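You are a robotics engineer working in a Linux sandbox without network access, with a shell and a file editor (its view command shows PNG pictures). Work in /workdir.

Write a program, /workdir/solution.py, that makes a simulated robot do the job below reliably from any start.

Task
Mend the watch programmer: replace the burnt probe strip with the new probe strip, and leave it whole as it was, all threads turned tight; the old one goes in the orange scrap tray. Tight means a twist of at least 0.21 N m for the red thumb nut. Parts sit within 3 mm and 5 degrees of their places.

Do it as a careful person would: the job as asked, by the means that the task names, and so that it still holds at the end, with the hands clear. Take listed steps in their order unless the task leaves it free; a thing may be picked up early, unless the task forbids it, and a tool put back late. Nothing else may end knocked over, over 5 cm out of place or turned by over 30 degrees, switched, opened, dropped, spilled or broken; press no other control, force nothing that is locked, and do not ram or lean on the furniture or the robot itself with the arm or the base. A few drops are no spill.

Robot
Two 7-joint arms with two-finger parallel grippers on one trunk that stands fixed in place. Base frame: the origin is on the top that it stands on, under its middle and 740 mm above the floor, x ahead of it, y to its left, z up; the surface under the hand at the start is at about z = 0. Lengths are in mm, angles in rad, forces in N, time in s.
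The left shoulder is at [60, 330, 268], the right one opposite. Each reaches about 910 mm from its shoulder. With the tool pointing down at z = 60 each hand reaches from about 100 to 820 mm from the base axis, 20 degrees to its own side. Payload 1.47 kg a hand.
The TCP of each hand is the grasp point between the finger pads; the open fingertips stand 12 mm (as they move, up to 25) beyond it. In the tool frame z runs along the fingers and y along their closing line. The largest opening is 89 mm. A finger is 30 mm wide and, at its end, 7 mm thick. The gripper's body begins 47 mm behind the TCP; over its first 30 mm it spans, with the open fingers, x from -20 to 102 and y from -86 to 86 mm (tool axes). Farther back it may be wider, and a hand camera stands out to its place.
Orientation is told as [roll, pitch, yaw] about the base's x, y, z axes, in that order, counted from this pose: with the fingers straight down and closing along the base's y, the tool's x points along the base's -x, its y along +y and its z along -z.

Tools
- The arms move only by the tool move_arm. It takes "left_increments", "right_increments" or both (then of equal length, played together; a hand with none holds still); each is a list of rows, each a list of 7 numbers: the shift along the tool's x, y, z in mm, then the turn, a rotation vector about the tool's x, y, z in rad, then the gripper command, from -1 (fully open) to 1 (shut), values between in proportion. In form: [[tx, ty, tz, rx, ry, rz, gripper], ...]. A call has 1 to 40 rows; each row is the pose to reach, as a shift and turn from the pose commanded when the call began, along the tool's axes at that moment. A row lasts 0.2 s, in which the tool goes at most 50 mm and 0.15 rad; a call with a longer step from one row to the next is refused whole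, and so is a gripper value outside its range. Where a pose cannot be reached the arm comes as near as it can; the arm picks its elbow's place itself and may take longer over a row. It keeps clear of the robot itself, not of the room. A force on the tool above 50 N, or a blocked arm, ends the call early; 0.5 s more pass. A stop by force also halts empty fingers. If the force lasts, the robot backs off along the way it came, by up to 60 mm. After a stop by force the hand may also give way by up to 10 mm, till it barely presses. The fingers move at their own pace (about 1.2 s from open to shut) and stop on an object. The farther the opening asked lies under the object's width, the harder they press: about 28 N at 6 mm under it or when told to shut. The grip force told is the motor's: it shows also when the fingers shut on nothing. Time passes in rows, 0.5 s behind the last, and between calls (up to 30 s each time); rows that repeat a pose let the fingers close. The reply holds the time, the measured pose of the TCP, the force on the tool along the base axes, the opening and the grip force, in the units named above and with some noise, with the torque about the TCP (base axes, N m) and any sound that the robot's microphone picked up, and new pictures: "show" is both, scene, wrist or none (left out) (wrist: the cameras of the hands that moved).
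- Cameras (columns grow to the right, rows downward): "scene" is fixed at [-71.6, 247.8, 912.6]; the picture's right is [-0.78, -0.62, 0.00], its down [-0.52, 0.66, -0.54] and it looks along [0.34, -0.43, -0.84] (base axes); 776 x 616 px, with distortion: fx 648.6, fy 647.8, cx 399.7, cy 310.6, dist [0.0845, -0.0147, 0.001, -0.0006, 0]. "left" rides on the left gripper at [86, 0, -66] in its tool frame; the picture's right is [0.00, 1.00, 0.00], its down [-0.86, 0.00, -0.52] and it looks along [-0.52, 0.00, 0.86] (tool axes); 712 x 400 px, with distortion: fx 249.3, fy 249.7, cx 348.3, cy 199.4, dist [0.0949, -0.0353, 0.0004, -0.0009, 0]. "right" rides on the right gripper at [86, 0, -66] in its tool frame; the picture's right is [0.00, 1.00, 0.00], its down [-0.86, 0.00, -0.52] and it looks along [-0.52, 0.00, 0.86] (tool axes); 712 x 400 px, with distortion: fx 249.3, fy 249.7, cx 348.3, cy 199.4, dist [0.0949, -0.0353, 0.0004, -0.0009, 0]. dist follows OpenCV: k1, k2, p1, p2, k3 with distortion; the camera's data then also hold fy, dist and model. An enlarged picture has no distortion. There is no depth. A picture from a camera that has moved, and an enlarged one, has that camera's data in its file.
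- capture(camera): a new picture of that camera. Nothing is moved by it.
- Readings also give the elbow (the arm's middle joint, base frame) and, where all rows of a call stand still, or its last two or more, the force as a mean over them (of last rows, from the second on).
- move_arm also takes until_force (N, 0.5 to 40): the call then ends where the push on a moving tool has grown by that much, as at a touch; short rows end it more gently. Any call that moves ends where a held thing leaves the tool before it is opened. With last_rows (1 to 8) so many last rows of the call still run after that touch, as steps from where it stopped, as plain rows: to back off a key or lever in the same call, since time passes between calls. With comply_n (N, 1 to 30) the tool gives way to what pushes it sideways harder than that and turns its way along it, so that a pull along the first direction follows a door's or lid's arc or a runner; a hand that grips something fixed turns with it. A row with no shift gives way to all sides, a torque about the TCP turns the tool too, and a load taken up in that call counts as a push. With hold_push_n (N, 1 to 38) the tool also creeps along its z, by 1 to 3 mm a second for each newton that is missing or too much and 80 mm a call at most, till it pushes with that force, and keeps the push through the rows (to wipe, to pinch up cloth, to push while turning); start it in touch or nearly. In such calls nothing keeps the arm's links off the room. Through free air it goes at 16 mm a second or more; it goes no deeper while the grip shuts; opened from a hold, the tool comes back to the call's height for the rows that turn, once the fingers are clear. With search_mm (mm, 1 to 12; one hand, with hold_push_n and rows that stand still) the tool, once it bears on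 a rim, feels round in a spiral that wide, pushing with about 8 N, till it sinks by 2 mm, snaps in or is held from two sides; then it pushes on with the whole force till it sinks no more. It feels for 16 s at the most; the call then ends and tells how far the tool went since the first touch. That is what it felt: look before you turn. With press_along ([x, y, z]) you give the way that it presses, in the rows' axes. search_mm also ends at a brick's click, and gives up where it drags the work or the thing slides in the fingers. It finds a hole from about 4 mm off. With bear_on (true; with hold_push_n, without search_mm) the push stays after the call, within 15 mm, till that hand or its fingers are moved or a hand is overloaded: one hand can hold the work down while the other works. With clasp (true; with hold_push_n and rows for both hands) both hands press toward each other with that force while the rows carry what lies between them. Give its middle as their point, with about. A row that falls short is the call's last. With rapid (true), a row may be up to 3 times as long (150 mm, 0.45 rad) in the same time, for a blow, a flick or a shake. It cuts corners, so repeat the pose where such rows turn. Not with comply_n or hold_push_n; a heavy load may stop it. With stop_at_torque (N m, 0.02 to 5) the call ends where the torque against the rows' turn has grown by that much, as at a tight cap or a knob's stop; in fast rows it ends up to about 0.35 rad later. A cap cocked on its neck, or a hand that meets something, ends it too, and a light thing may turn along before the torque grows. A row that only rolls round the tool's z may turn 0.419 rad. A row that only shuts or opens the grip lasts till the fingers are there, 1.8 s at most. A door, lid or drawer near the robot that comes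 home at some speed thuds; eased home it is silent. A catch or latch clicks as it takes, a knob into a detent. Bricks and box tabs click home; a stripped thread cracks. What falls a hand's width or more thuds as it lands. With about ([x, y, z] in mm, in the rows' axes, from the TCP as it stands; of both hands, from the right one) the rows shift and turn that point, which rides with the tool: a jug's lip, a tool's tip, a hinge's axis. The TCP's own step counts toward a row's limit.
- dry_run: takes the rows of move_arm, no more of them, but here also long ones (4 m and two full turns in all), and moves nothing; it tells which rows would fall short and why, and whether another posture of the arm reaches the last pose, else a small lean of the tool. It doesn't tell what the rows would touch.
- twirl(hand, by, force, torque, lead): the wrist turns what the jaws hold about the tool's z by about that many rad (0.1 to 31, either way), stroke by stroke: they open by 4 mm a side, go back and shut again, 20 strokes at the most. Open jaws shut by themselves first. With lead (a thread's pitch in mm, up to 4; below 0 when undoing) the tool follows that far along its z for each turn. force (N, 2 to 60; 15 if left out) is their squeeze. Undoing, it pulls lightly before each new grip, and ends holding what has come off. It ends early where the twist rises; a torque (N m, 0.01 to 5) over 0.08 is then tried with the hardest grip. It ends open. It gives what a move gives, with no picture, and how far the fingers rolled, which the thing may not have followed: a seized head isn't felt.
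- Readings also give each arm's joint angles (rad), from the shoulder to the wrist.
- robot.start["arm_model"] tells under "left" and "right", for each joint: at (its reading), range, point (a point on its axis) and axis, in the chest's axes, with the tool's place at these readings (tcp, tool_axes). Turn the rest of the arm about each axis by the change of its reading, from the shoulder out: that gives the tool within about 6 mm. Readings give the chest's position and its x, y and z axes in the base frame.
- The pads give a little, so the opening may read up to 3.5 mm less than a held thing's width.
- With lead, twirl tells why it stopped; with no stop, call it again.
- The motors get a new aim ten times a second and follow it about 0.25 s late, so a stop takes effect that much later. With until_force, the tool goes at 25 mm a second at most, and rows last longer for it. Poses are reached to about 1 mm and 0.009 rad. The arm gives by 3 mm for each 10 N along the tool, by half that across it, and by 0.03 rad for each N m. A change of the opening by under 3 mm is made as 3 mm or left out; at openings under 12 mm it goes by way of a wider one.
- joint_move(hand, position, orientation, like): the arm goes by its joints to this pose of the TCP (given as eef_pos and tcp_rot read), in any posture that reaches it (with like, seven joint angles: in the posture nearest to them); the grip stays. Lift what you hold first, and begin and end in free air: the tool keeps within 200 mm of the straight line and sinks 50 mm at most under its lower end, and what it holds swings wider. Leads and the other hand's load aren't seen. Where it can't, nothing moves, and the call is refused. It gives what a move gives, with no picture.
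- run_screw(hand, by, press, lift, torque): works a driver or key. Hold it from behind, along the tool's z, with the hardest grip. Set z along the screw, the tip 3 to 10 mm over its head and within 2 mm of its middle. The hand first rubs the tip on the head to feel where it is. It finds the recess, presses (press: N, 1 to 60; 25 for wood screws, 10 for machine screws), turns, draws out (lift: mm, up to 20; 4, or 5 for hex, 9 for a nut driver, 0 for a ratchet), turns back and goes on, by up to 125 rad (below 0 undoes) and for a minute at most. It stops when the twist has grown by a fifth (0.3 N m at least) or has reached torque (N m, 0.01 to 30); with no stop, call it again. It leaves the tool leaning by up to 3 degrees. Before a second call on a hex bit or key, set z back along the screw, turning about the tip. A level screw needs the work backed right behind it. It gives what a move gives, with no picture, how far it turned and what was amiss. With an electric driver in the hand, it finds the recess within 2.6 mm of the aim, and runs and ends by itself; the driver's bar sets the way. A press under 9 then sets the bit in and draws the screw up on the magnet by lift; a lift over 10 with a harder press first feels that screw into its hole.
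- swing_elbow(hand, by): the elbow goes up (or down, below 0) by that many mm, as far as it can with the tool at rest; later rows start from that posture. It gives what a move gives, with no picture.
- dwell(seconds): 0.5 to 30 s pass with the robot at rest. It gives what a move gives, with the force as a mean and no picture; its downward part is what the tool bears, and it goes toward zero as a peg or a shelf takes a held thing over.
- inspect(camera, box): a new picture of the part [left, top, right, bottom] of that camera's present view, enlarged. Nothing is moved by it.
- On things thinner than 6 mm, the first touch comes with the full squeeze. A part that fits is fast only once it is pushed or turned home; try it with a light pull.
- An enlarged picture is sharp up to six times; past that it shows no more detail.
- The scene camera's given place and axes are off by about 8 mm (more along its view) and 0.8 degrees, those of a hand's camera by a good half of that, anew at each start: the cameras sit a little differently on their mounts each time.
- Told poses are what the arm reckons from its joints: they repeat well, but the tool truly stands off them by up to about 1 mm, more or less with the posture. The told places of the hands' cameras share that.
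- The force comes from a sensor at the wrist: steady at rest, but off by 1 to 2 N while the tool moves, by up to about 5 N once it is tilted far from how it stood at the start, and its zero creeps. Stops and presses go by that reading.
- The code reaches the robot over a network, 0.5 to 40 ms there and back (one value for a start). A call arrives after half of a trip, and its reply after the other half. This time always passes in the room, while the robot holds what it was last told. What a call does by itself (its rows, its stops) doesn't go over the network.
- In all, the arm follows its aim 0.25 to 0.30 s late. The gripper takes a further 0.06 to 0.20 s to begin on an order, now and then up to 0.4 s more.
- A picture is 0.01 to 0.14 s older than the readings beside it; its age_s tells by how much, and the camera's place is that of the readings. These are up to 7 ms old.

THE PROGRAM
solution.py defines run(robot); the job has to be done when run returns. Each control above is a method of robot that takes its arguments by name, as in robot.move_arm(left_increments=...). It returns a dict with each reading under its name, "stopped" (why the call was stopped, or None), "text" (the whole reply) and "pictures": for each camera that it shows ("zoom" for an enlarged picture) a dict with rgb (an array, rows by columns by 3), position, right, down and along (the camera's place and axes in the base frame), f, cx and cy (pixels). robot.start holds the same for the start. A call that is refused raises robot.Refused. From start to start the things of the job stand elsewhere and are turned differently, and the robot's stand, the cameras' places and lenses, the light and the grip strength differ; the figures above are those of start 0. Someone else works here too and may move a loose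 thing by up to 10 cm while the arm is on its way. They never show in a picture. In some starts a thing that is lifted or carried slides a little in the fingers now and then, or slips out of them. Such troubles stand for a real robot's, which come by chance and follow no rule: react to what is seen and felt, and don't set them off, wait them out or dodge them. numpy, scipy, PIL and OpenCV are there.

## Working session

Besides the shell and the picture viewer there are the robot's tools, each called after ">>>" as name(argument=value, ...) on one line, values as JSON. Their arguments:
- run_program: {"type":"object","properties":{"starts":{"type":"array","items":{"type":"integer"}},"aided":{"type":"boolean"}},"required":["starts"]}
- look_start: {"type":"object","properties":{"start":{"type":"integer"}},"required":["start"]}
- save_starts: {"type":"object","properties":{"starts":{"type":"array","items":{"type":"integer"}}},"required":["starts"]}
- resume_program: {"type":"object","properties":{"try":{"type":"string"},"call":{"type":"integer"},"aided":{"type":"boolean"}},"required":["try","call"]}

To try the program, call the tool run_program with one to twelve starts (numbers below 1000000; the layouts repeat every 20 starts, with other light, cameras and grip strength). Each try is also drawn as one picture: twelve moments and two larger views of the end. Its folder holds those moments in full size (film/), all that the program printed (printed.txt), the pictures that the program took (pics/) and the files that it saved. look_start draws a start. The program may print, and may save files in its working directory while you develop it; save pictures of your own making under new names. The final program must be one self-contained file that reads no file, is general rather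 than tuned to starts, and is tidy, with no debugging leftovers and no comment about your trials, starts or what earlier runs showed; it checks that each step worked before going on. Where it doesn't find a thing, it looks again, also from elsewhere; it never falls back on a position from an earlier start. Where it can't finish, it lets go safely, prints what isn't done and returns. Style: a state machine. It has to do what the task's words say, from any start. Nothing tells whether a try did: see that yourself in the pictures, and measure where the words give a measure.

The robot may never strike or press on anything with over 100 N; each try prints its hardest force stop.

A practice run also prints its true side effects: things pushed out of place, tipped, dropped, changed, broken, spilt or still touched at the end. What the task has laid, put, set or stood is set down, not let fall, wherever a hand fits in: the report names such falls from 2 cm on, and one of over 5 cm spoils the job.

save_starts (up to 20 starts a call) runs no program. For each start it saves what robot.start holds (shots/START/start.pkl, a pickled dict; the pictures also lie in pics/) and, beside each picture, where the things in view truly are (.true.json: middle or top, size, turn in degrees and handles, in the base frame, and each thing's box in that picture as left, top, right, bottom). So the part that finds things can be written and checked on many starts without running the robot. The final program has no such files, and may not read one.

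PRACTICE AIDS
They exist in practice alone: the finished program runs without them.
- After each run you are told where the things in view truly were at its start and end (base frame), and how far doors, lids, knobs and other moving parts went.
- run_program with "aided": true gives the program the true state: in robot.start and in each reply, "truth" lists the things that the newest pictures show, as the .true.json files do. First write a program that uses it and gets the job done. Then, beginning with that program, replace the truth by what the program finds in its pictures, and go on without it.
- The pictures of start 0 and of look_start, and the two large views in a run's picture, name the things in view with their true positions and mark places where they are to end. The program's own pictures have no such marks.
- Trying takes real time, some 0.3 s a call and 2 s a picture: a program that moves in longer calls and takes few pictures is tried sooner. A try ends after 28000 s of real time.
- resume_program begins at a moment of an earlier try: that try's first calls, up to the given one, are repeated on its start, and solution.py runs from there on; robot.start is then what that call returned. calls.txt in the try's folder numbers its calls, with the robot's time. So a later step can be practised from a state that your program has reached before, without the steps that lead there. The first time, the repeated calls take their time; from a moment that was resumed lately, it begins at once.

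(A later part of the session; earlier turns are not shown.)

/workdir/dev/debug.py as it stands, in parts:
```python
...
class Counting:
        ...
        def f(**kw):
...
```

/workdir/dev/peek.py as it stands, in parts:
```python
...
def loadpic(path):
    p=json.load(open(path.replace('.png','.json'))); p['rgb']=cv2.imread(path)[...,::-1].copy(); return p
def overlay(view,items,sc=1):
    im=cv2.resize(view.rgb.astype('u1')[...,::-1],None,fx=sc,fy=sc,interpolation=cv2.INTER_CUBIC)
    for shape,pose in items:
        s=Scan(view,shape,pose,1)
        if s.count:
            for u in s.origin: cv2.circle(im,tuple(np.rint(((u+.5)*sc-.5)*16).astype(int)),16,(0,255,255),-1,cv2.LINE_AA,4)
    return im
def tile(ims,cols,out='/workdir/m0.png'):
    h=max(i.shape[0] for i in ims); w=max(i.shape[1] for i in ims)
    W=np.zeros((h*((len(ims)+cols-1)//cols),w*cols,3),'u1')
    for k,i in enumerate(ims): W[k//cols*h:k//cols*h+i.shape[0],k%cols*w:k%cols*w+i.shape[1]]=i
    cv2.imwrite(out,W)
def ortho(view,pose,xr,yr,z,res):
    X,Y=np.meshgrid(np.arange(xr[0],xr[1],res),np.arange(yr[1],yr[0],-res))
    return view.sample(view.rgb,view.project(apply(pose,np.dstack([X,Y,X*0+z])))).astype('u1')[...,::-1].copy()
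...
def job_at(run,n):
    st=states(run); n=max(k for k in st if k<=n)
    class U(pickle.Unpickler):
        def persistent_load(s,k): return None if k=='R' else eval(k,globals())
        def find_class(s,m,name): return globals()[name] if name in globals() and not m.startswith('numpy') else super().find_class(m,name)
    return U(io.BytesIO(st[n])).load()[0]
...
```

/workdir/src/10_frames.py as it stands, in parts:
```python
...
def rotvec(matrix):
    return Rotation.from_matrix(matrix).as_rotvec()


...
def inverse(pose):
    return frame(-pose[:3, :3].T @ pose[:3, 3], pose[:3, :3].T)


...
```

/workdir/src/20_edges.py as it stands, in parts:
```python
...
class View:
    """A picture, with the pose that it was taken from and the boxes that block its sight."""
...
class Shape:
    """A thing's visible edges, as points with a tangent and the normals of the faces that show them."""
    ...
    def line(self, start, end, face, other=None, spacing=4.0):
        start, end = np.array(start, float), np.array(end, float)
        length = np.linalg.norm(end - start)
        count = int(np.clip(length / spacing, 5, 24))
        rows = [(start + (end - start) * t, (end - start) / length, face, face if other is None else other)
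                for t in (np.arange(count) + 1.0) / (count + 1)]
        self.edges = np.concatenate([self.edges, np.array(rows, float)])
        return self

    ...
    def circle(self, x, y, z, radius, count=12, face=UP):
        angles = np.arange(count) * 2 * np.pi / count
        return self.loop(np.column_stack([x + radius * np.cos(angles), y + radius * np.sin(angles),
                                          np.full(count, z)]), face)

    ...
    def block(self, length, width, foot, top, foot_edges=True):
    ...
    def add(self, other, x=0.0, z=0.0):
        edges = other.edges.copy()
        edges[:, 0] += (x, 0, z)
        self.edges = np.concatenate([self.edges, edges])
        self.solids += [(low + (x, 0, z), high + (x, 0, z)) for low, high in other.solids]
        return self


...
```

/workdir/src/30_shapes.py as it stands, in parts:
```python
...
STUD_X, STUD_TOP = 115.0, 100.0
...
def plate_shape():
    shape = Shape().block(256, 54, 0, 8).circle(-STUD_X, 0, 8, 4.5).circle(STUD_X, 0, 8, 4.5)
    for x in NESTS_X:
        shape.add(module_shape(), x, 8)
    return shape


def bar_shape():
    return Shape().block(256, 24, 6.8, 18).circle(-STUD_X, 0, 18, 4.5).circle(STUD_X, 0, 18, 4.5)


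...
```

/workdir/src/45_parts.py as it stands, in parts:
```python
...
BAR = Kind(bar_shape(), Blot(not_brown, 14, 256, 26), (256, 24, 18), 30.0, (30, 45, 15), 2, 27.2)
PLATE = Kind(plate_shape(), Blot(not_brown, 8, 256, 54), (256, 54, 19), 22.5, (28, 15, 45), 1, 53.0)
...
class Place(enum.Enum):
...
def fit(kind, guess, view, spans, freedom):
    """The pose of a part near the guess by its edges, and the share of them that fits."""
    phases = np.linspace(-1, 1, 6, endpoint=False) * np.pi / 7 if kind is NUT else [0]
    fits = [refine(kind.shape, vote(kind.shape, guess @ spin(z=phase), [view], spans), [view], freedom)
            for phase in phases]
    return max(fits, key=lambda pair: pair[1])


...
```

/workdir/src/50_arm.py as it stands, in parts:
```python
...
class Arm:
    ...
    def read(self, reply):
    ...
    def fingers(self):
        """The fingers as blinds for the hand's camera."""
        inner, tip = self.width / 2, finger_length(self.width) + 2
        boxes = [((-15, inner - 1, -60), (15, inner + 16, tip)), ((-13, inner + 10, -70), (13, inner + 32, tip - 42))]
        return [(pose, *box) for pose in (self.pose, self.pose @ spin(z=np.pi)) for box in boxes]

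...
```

View /workdir/m0.png

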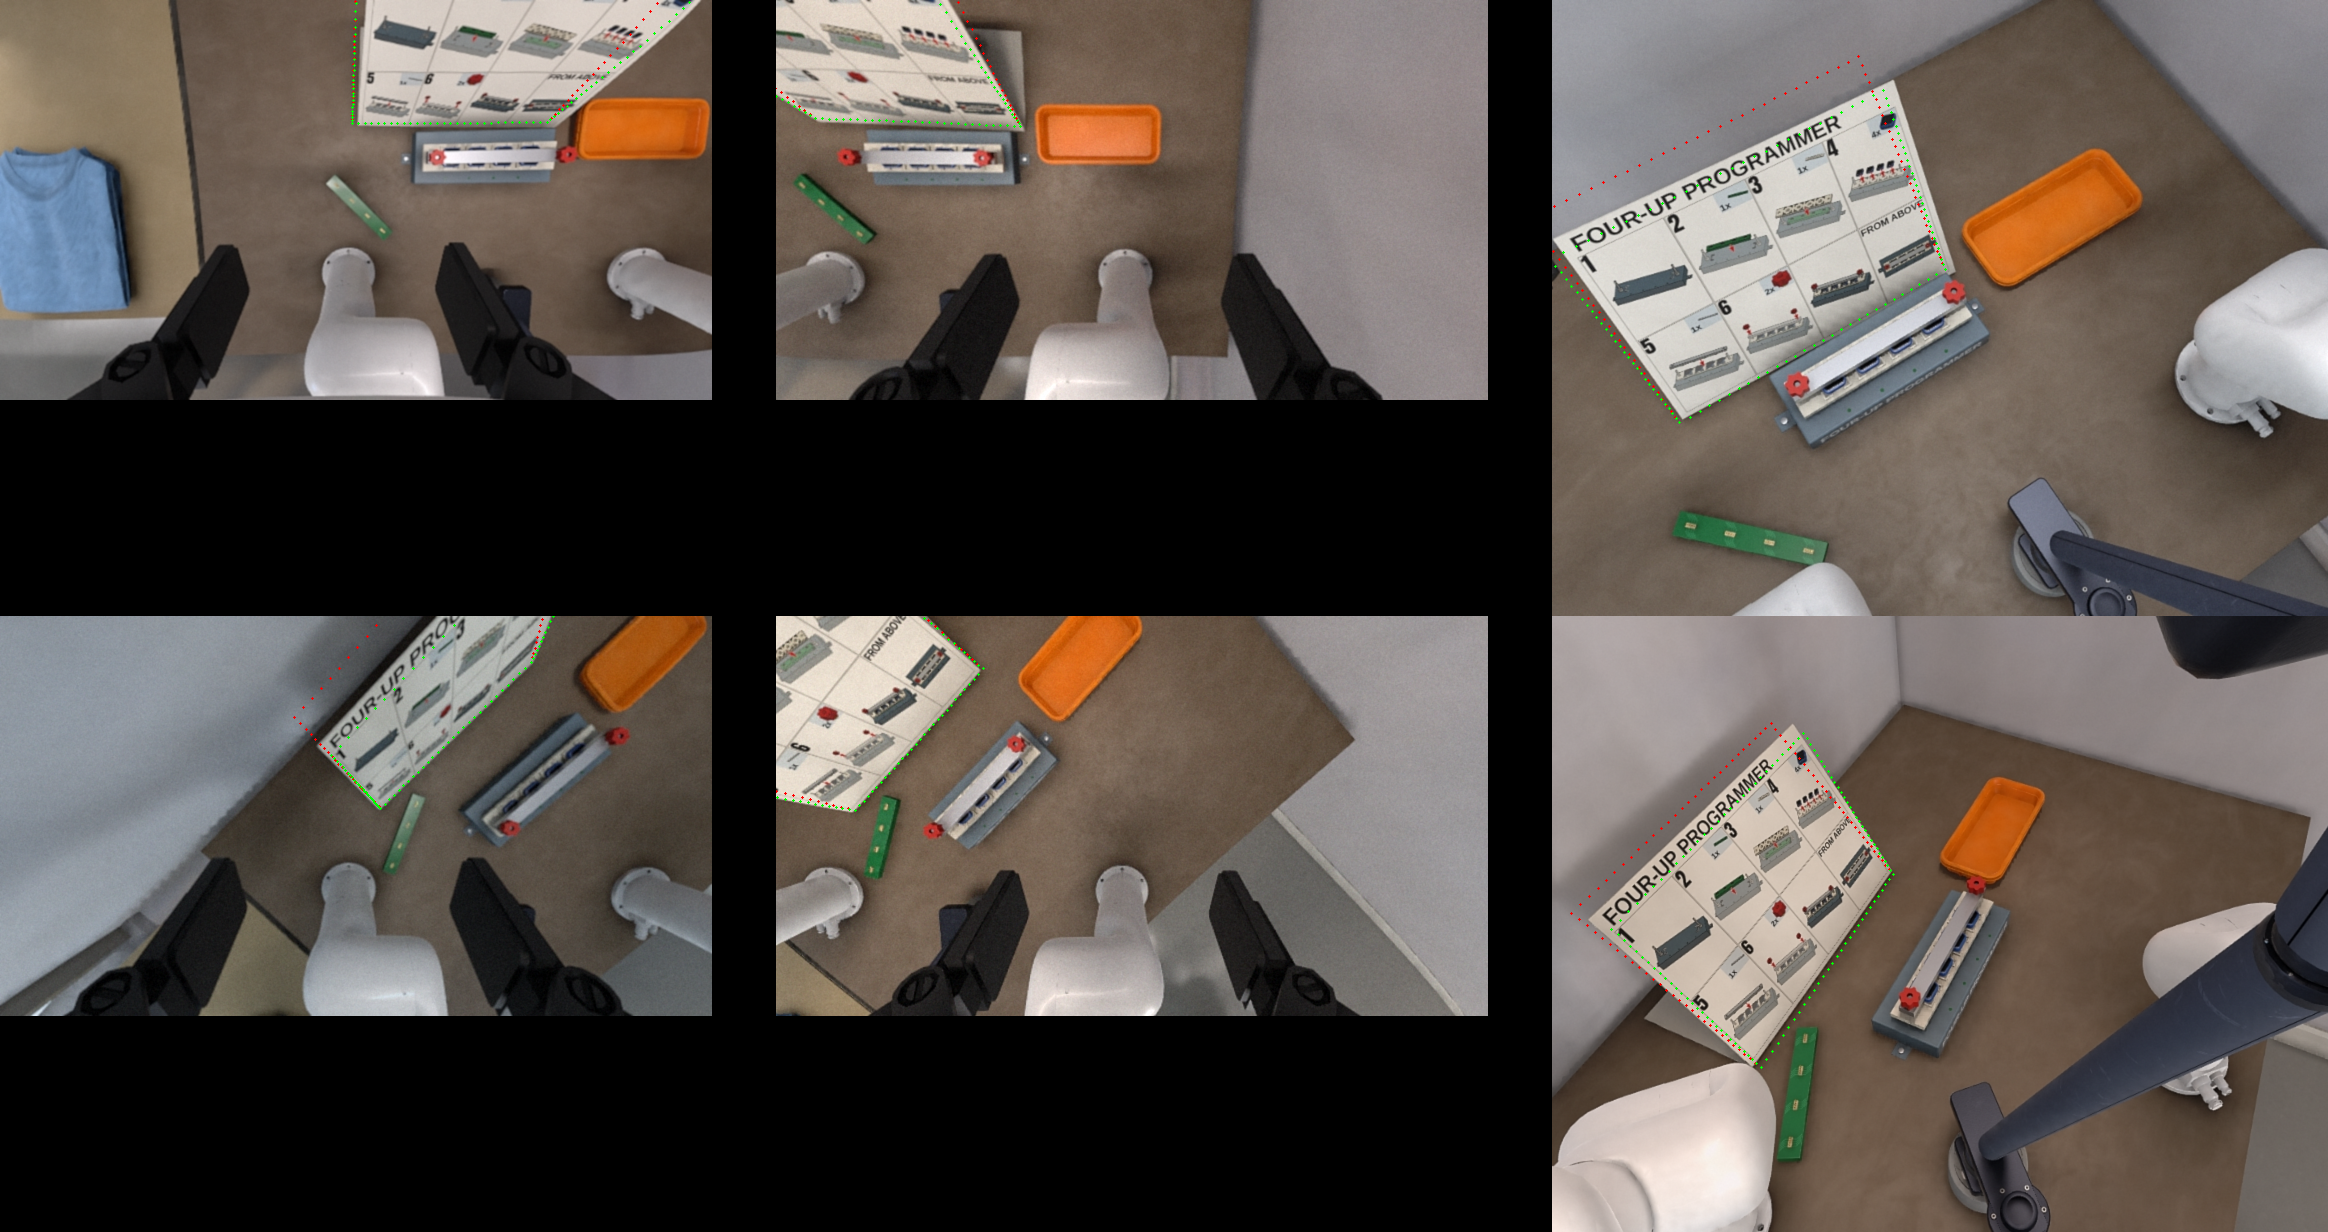

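```bash
cd /workdir && cat >> dev/peek.py <<'E'
def picmap(run):
    calls=[l.split() for l in open(f'/workdir/runs/{run}/calls.txt')]
    caps=[int(c[0]) for c in calls if c[-1]=='capture']
    fs=[f.split('/')[-1][:-4] for f in sorted(glob.glob(f'/workdir/runs/{run}/pics/*.png'),key=lambda f:int(f.split('/')[-1].split('_')[0])) if '/000_' not in f]
    assert len(caps)==len(fs),(len(caps),len(fs))
    return dict(zip(caps,fs))
def held_view(run,c,m):
    job=job_at(run,c); arm=job.arm
    v=View(loadpic(f'/workdir/runs/{run}/pics/{m[c]}.png'),arm.camera,arm.fingers()); return job,v
E
cat > dev/p1.py <<'E'
exec(open('/workdir/dev/peek.py').read())
import re
ims=[]
for run in ['026_start11','026_start0','026_start5']:
  m=picmap(run); seen=set()
  L=[(int(a),b) for a,b in re.findall(r'^\[(\d+) \d+s\] (\w+)',open(f'runs/{run}/printed.txt').read(),re.M)]
  for (n0,s0),(n,s) in zip(L,L[1:]):
    if s0=='LIFT' and n in m:
        j0=job_at(run,n0); k=j0.part.kind
        if k in (BAR,PLATE) and k not in seen and j0.part.pose[2,3]<5:
            seen.add(k)
            job,v=held_view(run,n,m)
            pose=job.arm.pose@j0.held
            top=18 if k is BAR else 8
            e=np.sign((inverse(pose)@v.pose)[0,3])
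            im=ortho(v,pose,(e*115-16,e*115+16),(-30,30),top,0.08)
            for r in (4.5,5): cv2.circle(im,(200,375),int(r/0.08),(0,255,255),1)
            for y in (12,27):
              for s_ in (-1,1): cv2.line(im,(0,375+int(s_*y/.08)),(400,375+int(s_*y/.08)),(0,255,0),1)
            cv2.line(im,(200+int(e*13/.08),0),(200+int(e*13/.08),750),(0,255,0),1)
            ims.append(im)
tile(ims,6)
E
python3 dev/p1.py
```

```text
(no output)
```

View /workdir/m0.png

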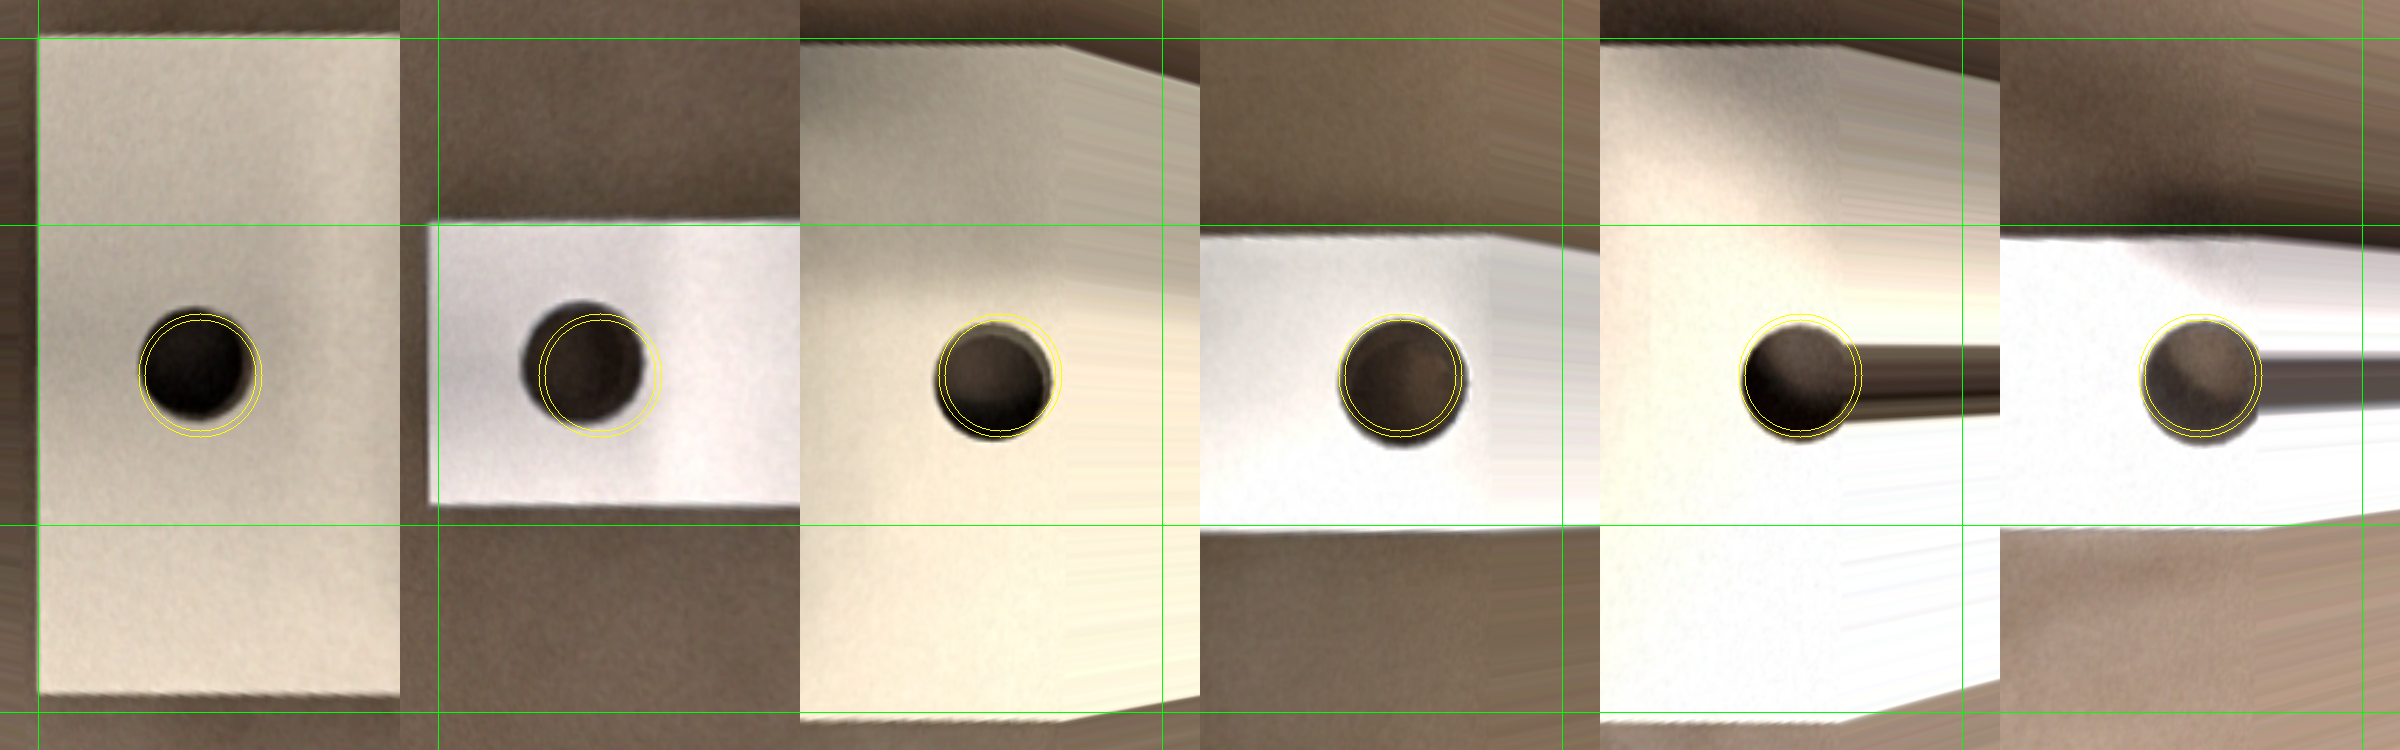

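```bash
cd /workdir && for s in 0 5; do echo == $s; grep -nE "probe \(|Setback|down |nut [0-9-]|!!|stands|whole|tray " runs/026_start$s/printed.txt | cut -c1-150 | grep -v SIGHT; done
```

```text
== 0
16:   down [ 0.3  1.  -0.1] [ 0.1  0.3 -0.1] [-0.02  0.    0.01]
32:   down [ 0.2 -0.7  0.2] [0.1 0.4 0.3] [-0.05  0.   -0.01]
46:   down [ 1.2 -0.3  0.8] [-0.2 -0.2 -2. ] [ 0.03 -0.09  0.  ]
60:   down [ 1.1 -0.6 -0.2] [-0.5 -0.1 -2.3] [-0.06 -0.07  0.  ]
72:   tray 0.7 0.84 [ 280.41 -424.15] 1.5707958174448424
75:   down [-0.5 -1.4 -5. ] [ 0.   0.3 -0.5] [-0.14  0.03  0.  ]
76:Setback in LOWER: the burnt probe strip stops short of its place
81:   tray 0.71 0.78 [ 278.59 -421.29] 1.5665214039301165
84:   down [ 0.2  0.2 -0.2] [ 0.   0.4 -1.4] [-0.09 -0.02 -0.01]
87:   tray 0.54 1.0 [ 280.08 -424.49] 1.5729930183543726
100:   probe (0, 0) True [-0.5 -0.2 -2.7] [ 0.4  0.1 -1.4] [-0.01  0.03  0.02]
102:   probe (1.5, 0) True [-0.  -0.1 -4.2] [ 0.4  0.2 -1.4] [-0.01  0.06  0.01]
104:   probe (-1.5, 0) False [-0.5  0.6 -0.8] [ 0.4  0.  -1.2] [0.03 0.05 0.01]
106:   down [ 0.   0.9 -0.5] [-0.1 -0.1 -0.6] [ 0.07 -0.01  0.01]
121:   probe (0, 0) False [ -0.   -0.4 -48.7] [-0.6 -0.2 -2.1] [-0.03 -0.08  0.  ]
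123:   down [  0.5  -0.7 -36.9] [-0.4 -0.2 -2.4] [-0.03 -0.04 -0.01]
124:Setback in LOWER: the nest plate stops short of its place
131:   probe (0, 0) False [ -1.3  -0.  -49.1] [-0.6 -0.4 -2.2] [-0.01 -0.09  0.  ]
133:   down [ 0.5 -0.4 -0.4] [-0.7 -0.1 -0.7] [ 0.22 -0.11  0.03]
148:   probe (0, 0) False [ -1.1   0.2 -23.4] [-0.4 -0.3 -1.7] [-0.01 -0.08 -0.03]
150:   down [-0.2  0.  -5.5] [-0.2 -1.4 -1.2] [ 0.08 -0.07 -0.03]
151:Setback in LOWER: the clamp bar stops short of its place
158:   probe (0, 0) False [ -0.1   0.6 -23.7] [-0.6 -0.4 -1.7] [ 0.   -0.09  0.  ]
160:   down [-0.2  0.3 -6.4] [-0.4 -1.   2.2] [ 0.47 -0.1   0.  ]
161:Setback in LOWER: the clamp bar stops short of its place
168:   down [-0.9 -0.6  0.7] [-1.  -0.5  0.2] [0.05 0.09 0.  ]
182:   probe (0, 0) False [ -0.5   0.3 -23.2] [-0.7 -0.4 -1.7] [ 0.01 -0.1   0.  ]
184:   down [-0.4  0.8 -5.6] [-0.6 -1.6  0.1] [ 0.1  -0.11  0.01]
185:Setback in LOWER: the clamp bar stops short of its place
192:   probe (0, 0) False [ -0.7   0.6 -22.6] [-0.9 -0.2 -1.5] [-0.03 -0.14  0.  ]
194:   down [-0.2  0.5 -5.1] [-0.9 -0.4 -1.4] [ 0.01 -0.13  0.  ]
195:Setback in LOWER: the clamp bar stops short of its place
202:   down [-1.4 -0.8  1.2] [-0.8 -0.7 -1.7] [ 0.1  -0.15  0.01]
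216:   probe (0, 0) False [ -0.7  -0.5 -23.4] [-1.1 -0.4 -1.6] [ 0.01 -0.16  0.01]
218:   down [  0.2  -0.6 -14.2] [-0.9 -0.2 -1.7] [ 0.04 -0.13  0.  ]
219:Setback in LOWER: the clamp bar stops short of its place
226:   probe (0, 0) True [  0.4   0.3 -25.5] [-0.8 -0.5 -1.6] [ 0.02 -0.12  0.  ]
228:   probe (1.5, 0) False [ -1.3  -0.7 -23.3] [-0.8 -0.5 -1.5] [ 0.03 -0.11  0.  ]
230:   down [-0.9 -0.2 -2.7] [-0.8  0.2 -1.3] [ 0.   -0.11 -0.01]
234:Setback in VERIFY: the clamp bar isn't seen on the programmer
247:   probe (0, 0) False [ -0.4   0.1 -23.2] [-0.9 -0.6 -1.6] [ 0.03 -0.14  0.  ]
249:   down [-0.1 -0.2  0.5] [-0.9 -0.4 -1.6] [ 0.03 -0.13 -0.01]
253:Setback in VERIFY: the clamp bar isn't seen on the programmer
266:   probe (0, 0) False [ -0.9  -0.2 -23.2] [-0.9 -0.8 -1.5] [ 0.06 -0.13 -0.01]
268:   down [-0.5 -0.1  0.3] [-0.7 -0.5 -1.6] [ 0.01 -0.11  0.01]
286:   !! 455 stopped in row 3 (left hand): it sank and bears again, or is held from two sides; the commanded pose is now the measured one
287:   nut 14.0 7.2 [ 0.02 -0.84] [-0.99 -1.1   4.24]
313:   !! 508 stopped in row 3 (right hand): it sank and bears again, or is held from two sides; the commanded pose is now the measured one
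314:   nut 13.3 6.9 [ 0.5  -0.26] [ 0.32 -1.4   3.05]
326:   !! 544 stopped in row 10 (right hand): the torque grew by the amount asked; the commanded pose is now the measured one
337:   !! 561 stopped in row 16 (right hand): the torque grew by the amount asked; the commanded pose is now the measured one
348:   !! 575 stopped in row 9 (right hand): the torque grew by the amount asked; the commanded pose is now the measured one
349:The right thumb nut stands 0.35 N m.
360:   !! 623 stopped in row 2 (right hand): the torque grew by the amount asked; the commanded pose is now the measured one
361:The left thumb nut stands 0.36 N m.
368:   whole 0.6532656106519743
369:The programmer is whole again.
== 5
16:   down [-0.1 -0.1  0.3] [0.2 0.3 0.3] [-0.05 -0.01  0.  ]
32:   down [-0.  1. -0.] [0.1 0.4 0.4] [-0.08  0.04  0.  ]
46:   down [-1.6  1.   2. ] [ 0.4 -0.1 -1.7] [-0.04  0.01  0.  ]
60:   down [ 0.7 -0.4 -0.5] [ 0.1  0.3 -1.5] [-0.04  0.03  0.03]
72:   tray 0.69 0.83 [ 330.96 -324.59] 1.5720657608934145
75:   down [ 0.1  0.5 -1.3] [-0.8  0.1  2.2] [-0.48 -0.05 -0.08]
78:   tray 0.56 0.98 [ 330.39 -324.53] 1.5709754232665425
91:   probe (0, 0) False [-0.4  0.1 -0.8] [ 0.3  0.1 -1.1] [0.03 0.04 0.01]
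93:   down [-0.6  0.1 -0.1] [ 0.3 -0.1 -1. ] [0.   0.05 0.  ]
108:   probe (0, 0) False [ -0.   -0.2 -49.4] [ 0.2 -0.1 -2.3] [-0.06  0.02  0.01]
110:   down [-0.  -0.8 -0.3] [ 0.2 -0.1 -2.2] [-0.06  0.03  0.01]
125:   probe (0, 0) False [  1.1  -0.  -24.2] [ 2.5  2.4 -0.3] [ 0.24 -0.03 -0.32]
127:   probe (1.5, 0) True [  0.3  -0.3 -26. ] [ 0.2 -0.2 -1.8] [-0.03  0.03  0.01]
129:   probe (-1.5, 0) False [  0.3  -0.4 -22.7] [ 0.3 -0.2 -1.9] [-0.03  0.05  0.01]
131:   down [-0.3 -0.1  0. ] [-0.1 -0.2 -0.6] [0.11 0.04 0.04]
149:   nut 6.6 6.6 [-0.24 -0.77] [-0.1  0.1  0.5]
169:   nut 6.7 6.7 [-0.39  0.  ] [-0.8  0.9  0.2]
181:   !! 370 stopped in row 9 (left hand): the torque grew by the amount asked; the commanded pose is now the measured one
192:   !! 387 stopped in row 16 (left hand): the torque grew by the amount asked; the commanded pose is now the measured one
203:   !! 401 stopped in row 11 (left hand): the torque grew by the amount asked; the commanded pose is now the measured one
204:The right thumb nut stands 0.39 N m.
215:   !! 441 stopped in row 3 (left hand): the torque grew by the amount asked; the commanded pose is now the measured one
216:The left thumb nut stands 0.40 N m.
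223:   whole 0.716038313044579
224:The programmer is whole again.
```

```bash
cd /workdir && sed -n '226,272p' runs/026_start0/printed.txt | cut -c1-150; cat > dev/p1.py <<'E'
exec(open('/workdir/dev/peek.py').read())
import re
ims=[]
run='026_start0'
m=picmap(run)
L=[(int(a),b) for a,b in re.findall(r'^\[(\d+) \d+s\] (\w+)',open(f'runs/{run}/printed.txt').read(),re.M)]
for n,s in L:
    if s=='VERIFY' and job_at(run,n).part.kind is BAR and job_at(run,n).target is Place.SEAT:
        job=job_at(run,n); arm=job.arm
        v=View(loadpic(f'/workdir/runs/{run}/pics/{m[n+1]}.png'),arm.camera,arm.fingers())
        ims.append(overlay(v,[(BAR.shape,job.goal)],3)[:,700:1450])
tile(ims,3)
E
python3 dev/p1.py
```

```text
   probe (0, 0) True [  0.4   0.3 -25.5] [-0.8 -0.5 -1.6] [ 0.02 -0.12  0.  ]
   fit 0.97 [ 1.2 -0.1  1.5] [  0 -18   2] at [ 228.8 -108.3   98.6]
   probe (1.5, 0) False [ -1.3  -0.7 -23.3] [-0.8 -0.5 -1.5] [ 0.03 -0.11  0.  ]
[377 604s] LOWER  
   down [-0.9 -0.2 -2.7] [-0.8  0.2 -1.3] [ 0.   -0.11 -0.01]
[379 607s] RELEASE  
[381 610s] VERIFY  
   fit 0.81 [-1.4 -0.1 -2.9] [ 0 21  3] at [ 229.4 -105.8   63.1]
Setback in VERIFY: the clamp bar isn't seen on the programmer
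[382 610s] RECOVER  
[384 612s] FIND  
   fit 0.80 [ 0.1 -0.2 -4.3] [ 0 33  4] at [ 229.3 -105.8   61.7]
[385 612s] SIGHT clamp bar left tool [30. -0.] roll -0.3 -> SEAT [ 230. -106.] -90 roll -0.3
   fit 0.82 [0.1 0.1 1.4] [  0 -12   0] at [ 229.4 -105.9   63.1]
[387 613s] GRASP  
   fit 0.91 [0.9 0.1 2.6] [  0 -20   0] at [ 229.6 -106.9   65.6]
[395 621s] LIFT  
   fit 0.98 [-0.3  0.1  2.5] [  0 -24   0] at [ 229.6 -105.9  102.1]
[397 623s] CARRY  
   fit 1.00 [-0.2  0.1 -0.1] [0 9 2] at [ 229.8 -105.6  105.4]
[399 625s] ENTER  
   probe (0, 0) False [ -0.4   0.1 -23.2] [-0.9 -0.6 -1.6] [ 0.03 -0.14  0.  ]
[403 630s] LOWER  
   down [-0.1 -0.2  0.5] [-0.9 -0.4 -1.6] [ 0.03 -0.13 -0.01]
[405 633s] RELEASE  
[407 636s] VERIFY  
   fit 0.85 [ 0.5 -0.1 -1.2] [ 0 37 -2] at [ 229.4 -106.2   64.8]
Setback in VERIFY: the clamp bar isn't seen on the programmer
[408 636s] RECOVER  
[410 638s] FIND  
   fit 0.82 [ 0.6 -0.1 -2. ] [ 0 12 -5] at [ 229.4 -106.4   64. ]
[411 638s] SIGHT clamp bar left tool [30. -0.] roll -0.4 -> SEAT [ 230. -106.] -90 roll -0.3
   fit 0.81 [-0.3  0.   0.1] [0 0 0] at [ 229.5 -106.1   64. ]
[413 640s] GRASP  
   fit 0.87 [1.3 0.2 1.6] [  0 -10   0] at [ 229.7 -107.4   65.7]
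[421 647s] LIFT  
   fit 0.95 [ 1.1 -0.1  1.5] [  0 -16   2] at [ 229.1 -106.8  101.4]
[423 650s] CARRY  
   fit 1.00 [-1.6  0.2  0.1] [ 0 10  1] at [ 229.6 -103.9  105. ]
[425 651s] ENTER  
   probe (0, 0) False [ -0.9  -0.2 -23.2] [-0.9 -0.8 -1.5] [ 0.06 -0.13 -0.01]
[429 656s] LOWER  
   down [-0.5 -0.1  0.3] [-0.7 -0.5 -1.6] [ 0.01 -0.11  0.01]
[431 660s] RELEASE  
[433 663s] VERIFY  
   fit 0.81 [ 0.5 -0.1  0.2] [ 0 -9 -5] at [ 229.5 -106.2   66.2]
Done: clamp bar on the programmer.
```

View /workdir/m0.png

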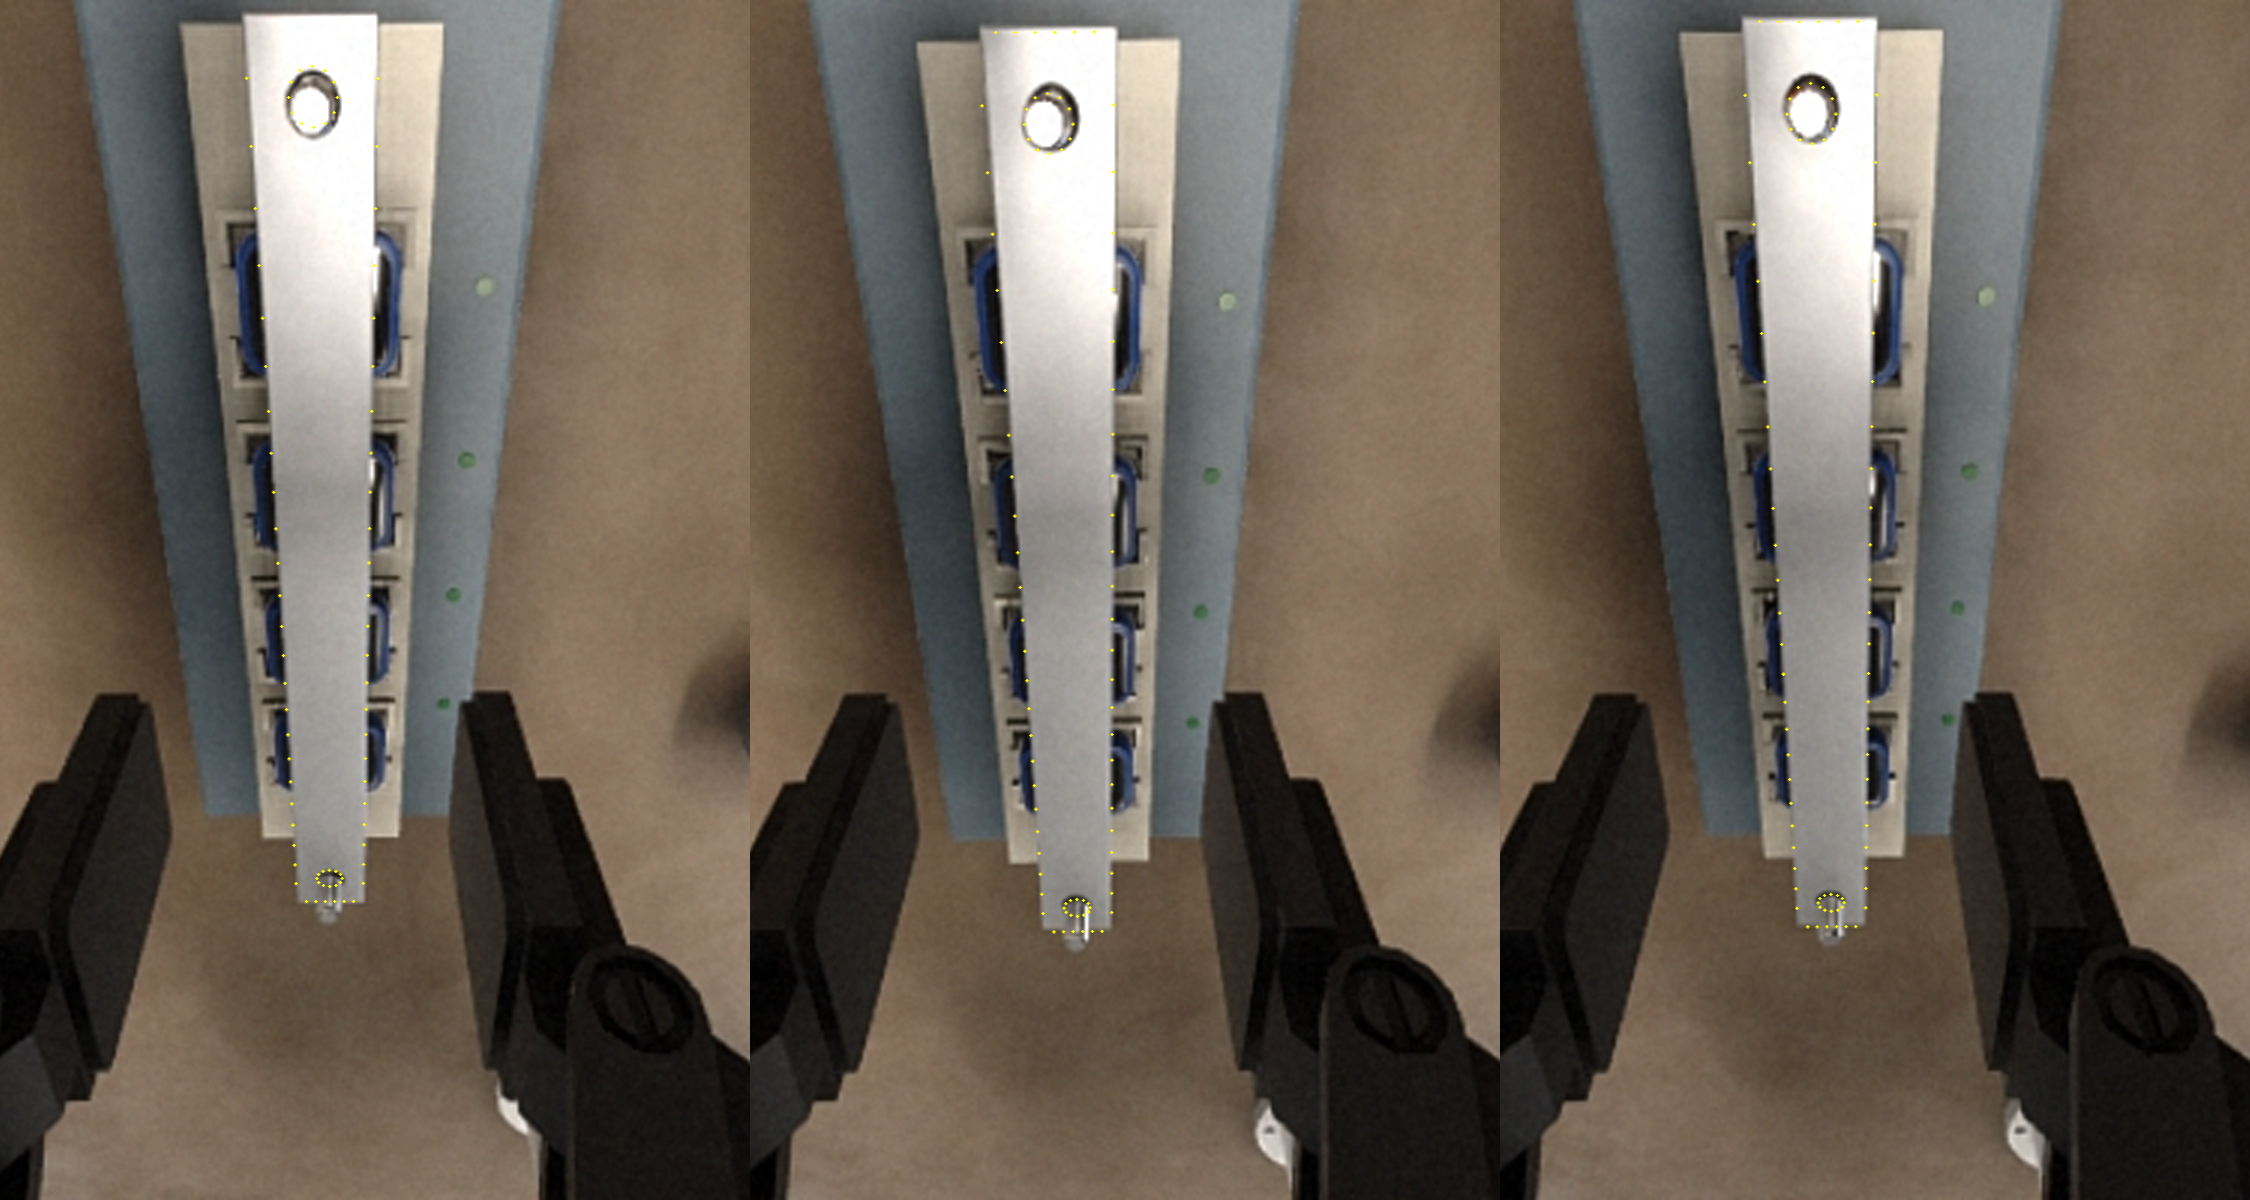

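```bash
cd /workdir && python3 - <<'E'
import re
p='src/30_shapes.py'; s=open(p).read()
s=s.replace("Shape().block(256, 54, 0, 8).circle(-STUD_X, 0, 8, 4.5).circle(STUD_X, 0, 8, 4.5)","Shape().block(256, 54, 0, 8).circle(-STUD_X, 0, 8, 4.8, count=16).circle(STUD_X, 0, 8, 4.8, count=16)")
s=s.replace("Shape().block(256, 24, 6.8, 18).circle(-STUD_X, 0, 18, 4.5).circle(STUD_X, 0, 18, 4.5)","Shape().block(255.6, 23.6, 6.8, 18).circle(-STUD_X, 0, 18, 5.25, count=16).circle(STUD_X, 0, 18, 5.25, count=16)")
open(p,'w').write(s)
p='src/20_edges.py'; s=open(p).read()
s=s.replace("np.clip(length / spacing, 5, 24)","np.clip(length / spacing, 5, 40)")
open(p,'w').write(s)
E
cat > dev/p3.py <<'E'
exec(open('/workdir/dev/peek.py').read())
import re
for run in sys.argv[2:]:
  m=picmap(run); print(run)
  L=[(int(a),b) for a,b in re.findall(r'^\[(\d+) \d+s\] (\w+)',open(f'runs/{run}/printed.txt').read(),re.M)]
  cnt=0
  for (n0,s0),(n,s) in zip(L,L[1:]):
    j0=job_at(run,n0)
    if s0=='GRASP': held=job_at(run,n).held; print(' grasp')
    if s0 in('LIFT','CARRY') and n in m and j0.part.kind is eval(sys.argv[1]):
        job,v=held_view(run,n,m); k=job.part.kind
        g=job.arm.pose@held
        p0,s0_=fit(k,g,v,(9,0,0,0,0,0),(3,1,0,0,0,0.01))
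        p1,s1=fit(k,g,v,(9,0,6,0,0.08,0),(3,1,3,0.002,0.03,0.01))
        d0=inverse(g)@p0; d1=inverse(g)@p1
        print('  ',n,s0,'H0 %.2f'%s0_,d0[:3,3].round(1),(1e3*rotvec(d0[:3,:3])).round(),'H1 %.2f'%s1,d1[:3,3].round(1),(1e3*rotvec(d1[:3,:3])).round())
        cnt+=1
        if cnt>11: break
E
python3 dev/p3.py BAR 026_start0 026_start5 026_start11 026_start18
```

```text
026_start0
 grasp
 grasp
 grasp
   135 LIFT H0 1.00 [ 0.1  0.1 -0. ] [-0.  0.  4.] H1 1.00 [-0.1 -0.1  0.7] [-0. 16.  6.]
   137 CARRY H0 0.99 [-0.4 -0.6  0. ] [0. 0. 3.] H1 0.98 [-0.5 -0.6  0.2] [0. 9. 4.]
 grasp
 grasp
 grasp
 grasp
 grasp
   278 LIFT H0 1.00 [ 0.2 -0.8  0. ] [0. 0. 1.] H1 1.00 [ 0.1 -0.8  0.4] [0. 4. 2.]
   280 CARRY H0 0.99 [0.5 0.3 0. ] [0. 0. 4.] H1 0.99 [0.6 0.2 0.8] [-0. -4.  4.]
   288 LIFT H0 0.84 [1.1 0.3 0. ] [-0.  0. -3.] H1 0.98 [0.1 0.  1.9] [ 0. 44.  2.]
   290 CARRY H0 0.92 [0.8 0.2 0. ] [ 0.  0. -1.] H1 1.00 [ 0.2 -0.3  1.7] [ 0. 40.  2.]
   297 LIFT H0 0.76 [ 0.3  0.4 -0. ] [-0.  0. -2.] H1 0.98 [-0.   0.2  1.8] [ 0. 45.  3.]
   299 CARRY H0 0.76 [-0.2 -0.3  0. ] [ 0.  0. -8.] H1 1.00 [-0.6 -0.7  1.6] [ 0. 41. -0.]
 grasp
   317 LIFT H0 1.00 [-0.2 -0.6  0. ] [ 0.  0. -3.] H1 1.00 [-0.2 -0.7  0.2] [ 0. 16. -0.]
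   319 CARRY H0 0.99 [ 0.3  0.2 -0. ] [0. 0. 1.] H1 1.00 [0.1 0.  1.1] [ 0. 13.  3.]
   327 LIFT H0 0.76 [ 0.2 -0.1  0. ] [0. 0. 1.] H1 0.99 [-0.  -0.   1.4] [ 0. 50.  4.]
   329 CARRY H0 0.96 [ 0.4  0.3 -0. ] [-0. -0. -1.] H1 0.99 [-0.3 -0.3  1.7] [ 0. 48.  2.]
026_start5
 grasp
 grasp
 grasp
   136 LIFT H0 1.00 [ 0.5 -0.6 -0. ] [0. 0. 3.] H1 1.00 [ 0.2 -0.7 -0.1] [ 0. 15.  1.]
   138 CARRY H0 1.00 [-0.  -0.8 -0. ] [0. 0. 1.] H1 1.00 [-0.3 -0.8 -0.9] [ 0. 11. -0.]
 grasp
 grasp
 grasp
 grasp
 grasp
   245 LIFT H0 1.00 [ 0.6 -0.3 -0. ] [ 0.  0. -3.] H1 1.00 [ 0.3 -0.3  0.1] [-0. 13. -4.]
   247 CARRY H0 0.82 [ 2.7 -1.   0. ] [ 0.  0. -1.] H1 0.87 [ 1.  -0.2  5.4] [-0. 28. -4.]
 grasp
 grasp
 grasp
 grasp
 grasp
 grasp
026_start11
 grasp
 grasp
 grasp
   130 LIFT H0 0.66 [-0.5 -0.3  0. ] [ 0. -0.  2.] H1 0.85 [-0.4 -0.5  4. ] [ 0. 26.  2.]
   132 CARRY H0 0.58 [-0.5  0.3  0. ] [-0.  0.  4.] H1 1.00 [-0.9  1.   3.6] [-0.  9.  4.]
 grasp
 grasp
 grasp
 grasp
 grasp
 grasp
   332 LIFT H0 0.88 [-1.   0.8  0. ] [-0. -0. -1.] H1 1.00 [-0.7  0.8 -0.5] [ -0. -27.  -1.]
   334 CARRY H0 0.96 [-0.4 -0.9 -0. ] [ 0. -0. -3.] H1 0.95 [ 0.2 -0.1  4.5] [ -0. -71.   8.]
   341 LIFT H0 0.87 [-0.4 -1.   0. ] [ 0. -0. -1.] H1 0.86 [0.3 0.1 7.2] [ -0. -31.   3.]
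   343 CARRY H0 0.87 [-0.4 -0.9 -0. ] [ 0. -0.  3.] H1 0.83 [0.2 0.  4.8] [ -0. -23.   3.]
   362 LIFT H0 0.72 [ 0.1 -0.5  0. ] [ 0. -0. -5.] H1 0.89 [ 0.5 -0.2  2.4] [  0. -38.   1.]
   364 CARRY H0 0.65 [-0.2  0.4  0. ] [-0. -0.  1.] H1 1.00 [0.3 0.8 0.4] [ -0. -76.   5.]
 grasp
   382 LIFT H0 0.78 [-0.6  0.6  0. ] [-0. -0.  2.] H1 1.00 [-0.4  0.7 -0.7] [ -0. -31.   1.]
   384 CARRY H0 0.88 [-0.3 -0.9 -0. ] [ 0. -0. -3.] H1 0.86 [0.3 0.1 5.7] [ -0. -34.   1.]
   419 LIFT H0 0.86 [0.6 0.1 0. ] [ 0. -0. 10.] H1 0.71 [-0.5  0.2  0.7] [-0. 72. -2.]
   421 CARRY H0 0.88 [0.9 0.2 0. ] [-0. -0. 10.] H1 0.99 [-0.2 -0.8 -5.6] [ 0. 52.  1.]
026_start18
 grasp
 grasp
 grasp
   132 LIFT H0 0.79 [-0.1  0.3  0. ] [-0.  0.  3.] H1 0.97 [-0.4  0.2 -1.9] [ 0. 35.  2.]
   134 CARRY H0 0.70 [-1.  -0.6 -0. ] [0. 0. 3.] H1 1.00 [-1.5 -0.7 -2. ] [ 0. 35.  1.]
   138 LIFT H0 0.72 [-0.4 -0.4  0. ] [0. 0. 2.] H1 1.00 [-1.3 -0.5 -1.3] [ 0. 40. -0.]
   140 CARRY H0 0.75 [-0.1 -0.3  0. ] [0. 0. 4.] H1 1.00 [-0.9 -0.4 -1.9] [ 0. 33.  2.]
   144 LIFT H0 0.85 [-0.3 -0.3  0. ] [0. 0. 4.] H1 1.00 [-1.2 -0.5 -1.5] [ 0. 32.  1.]
   147 LIFT H0 0.48 [-0.1  0.2  0. ] [-0. -0.  1.] H1 0.33 [-3.   0.2 -5.4] [-0. 67. -0.]
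```

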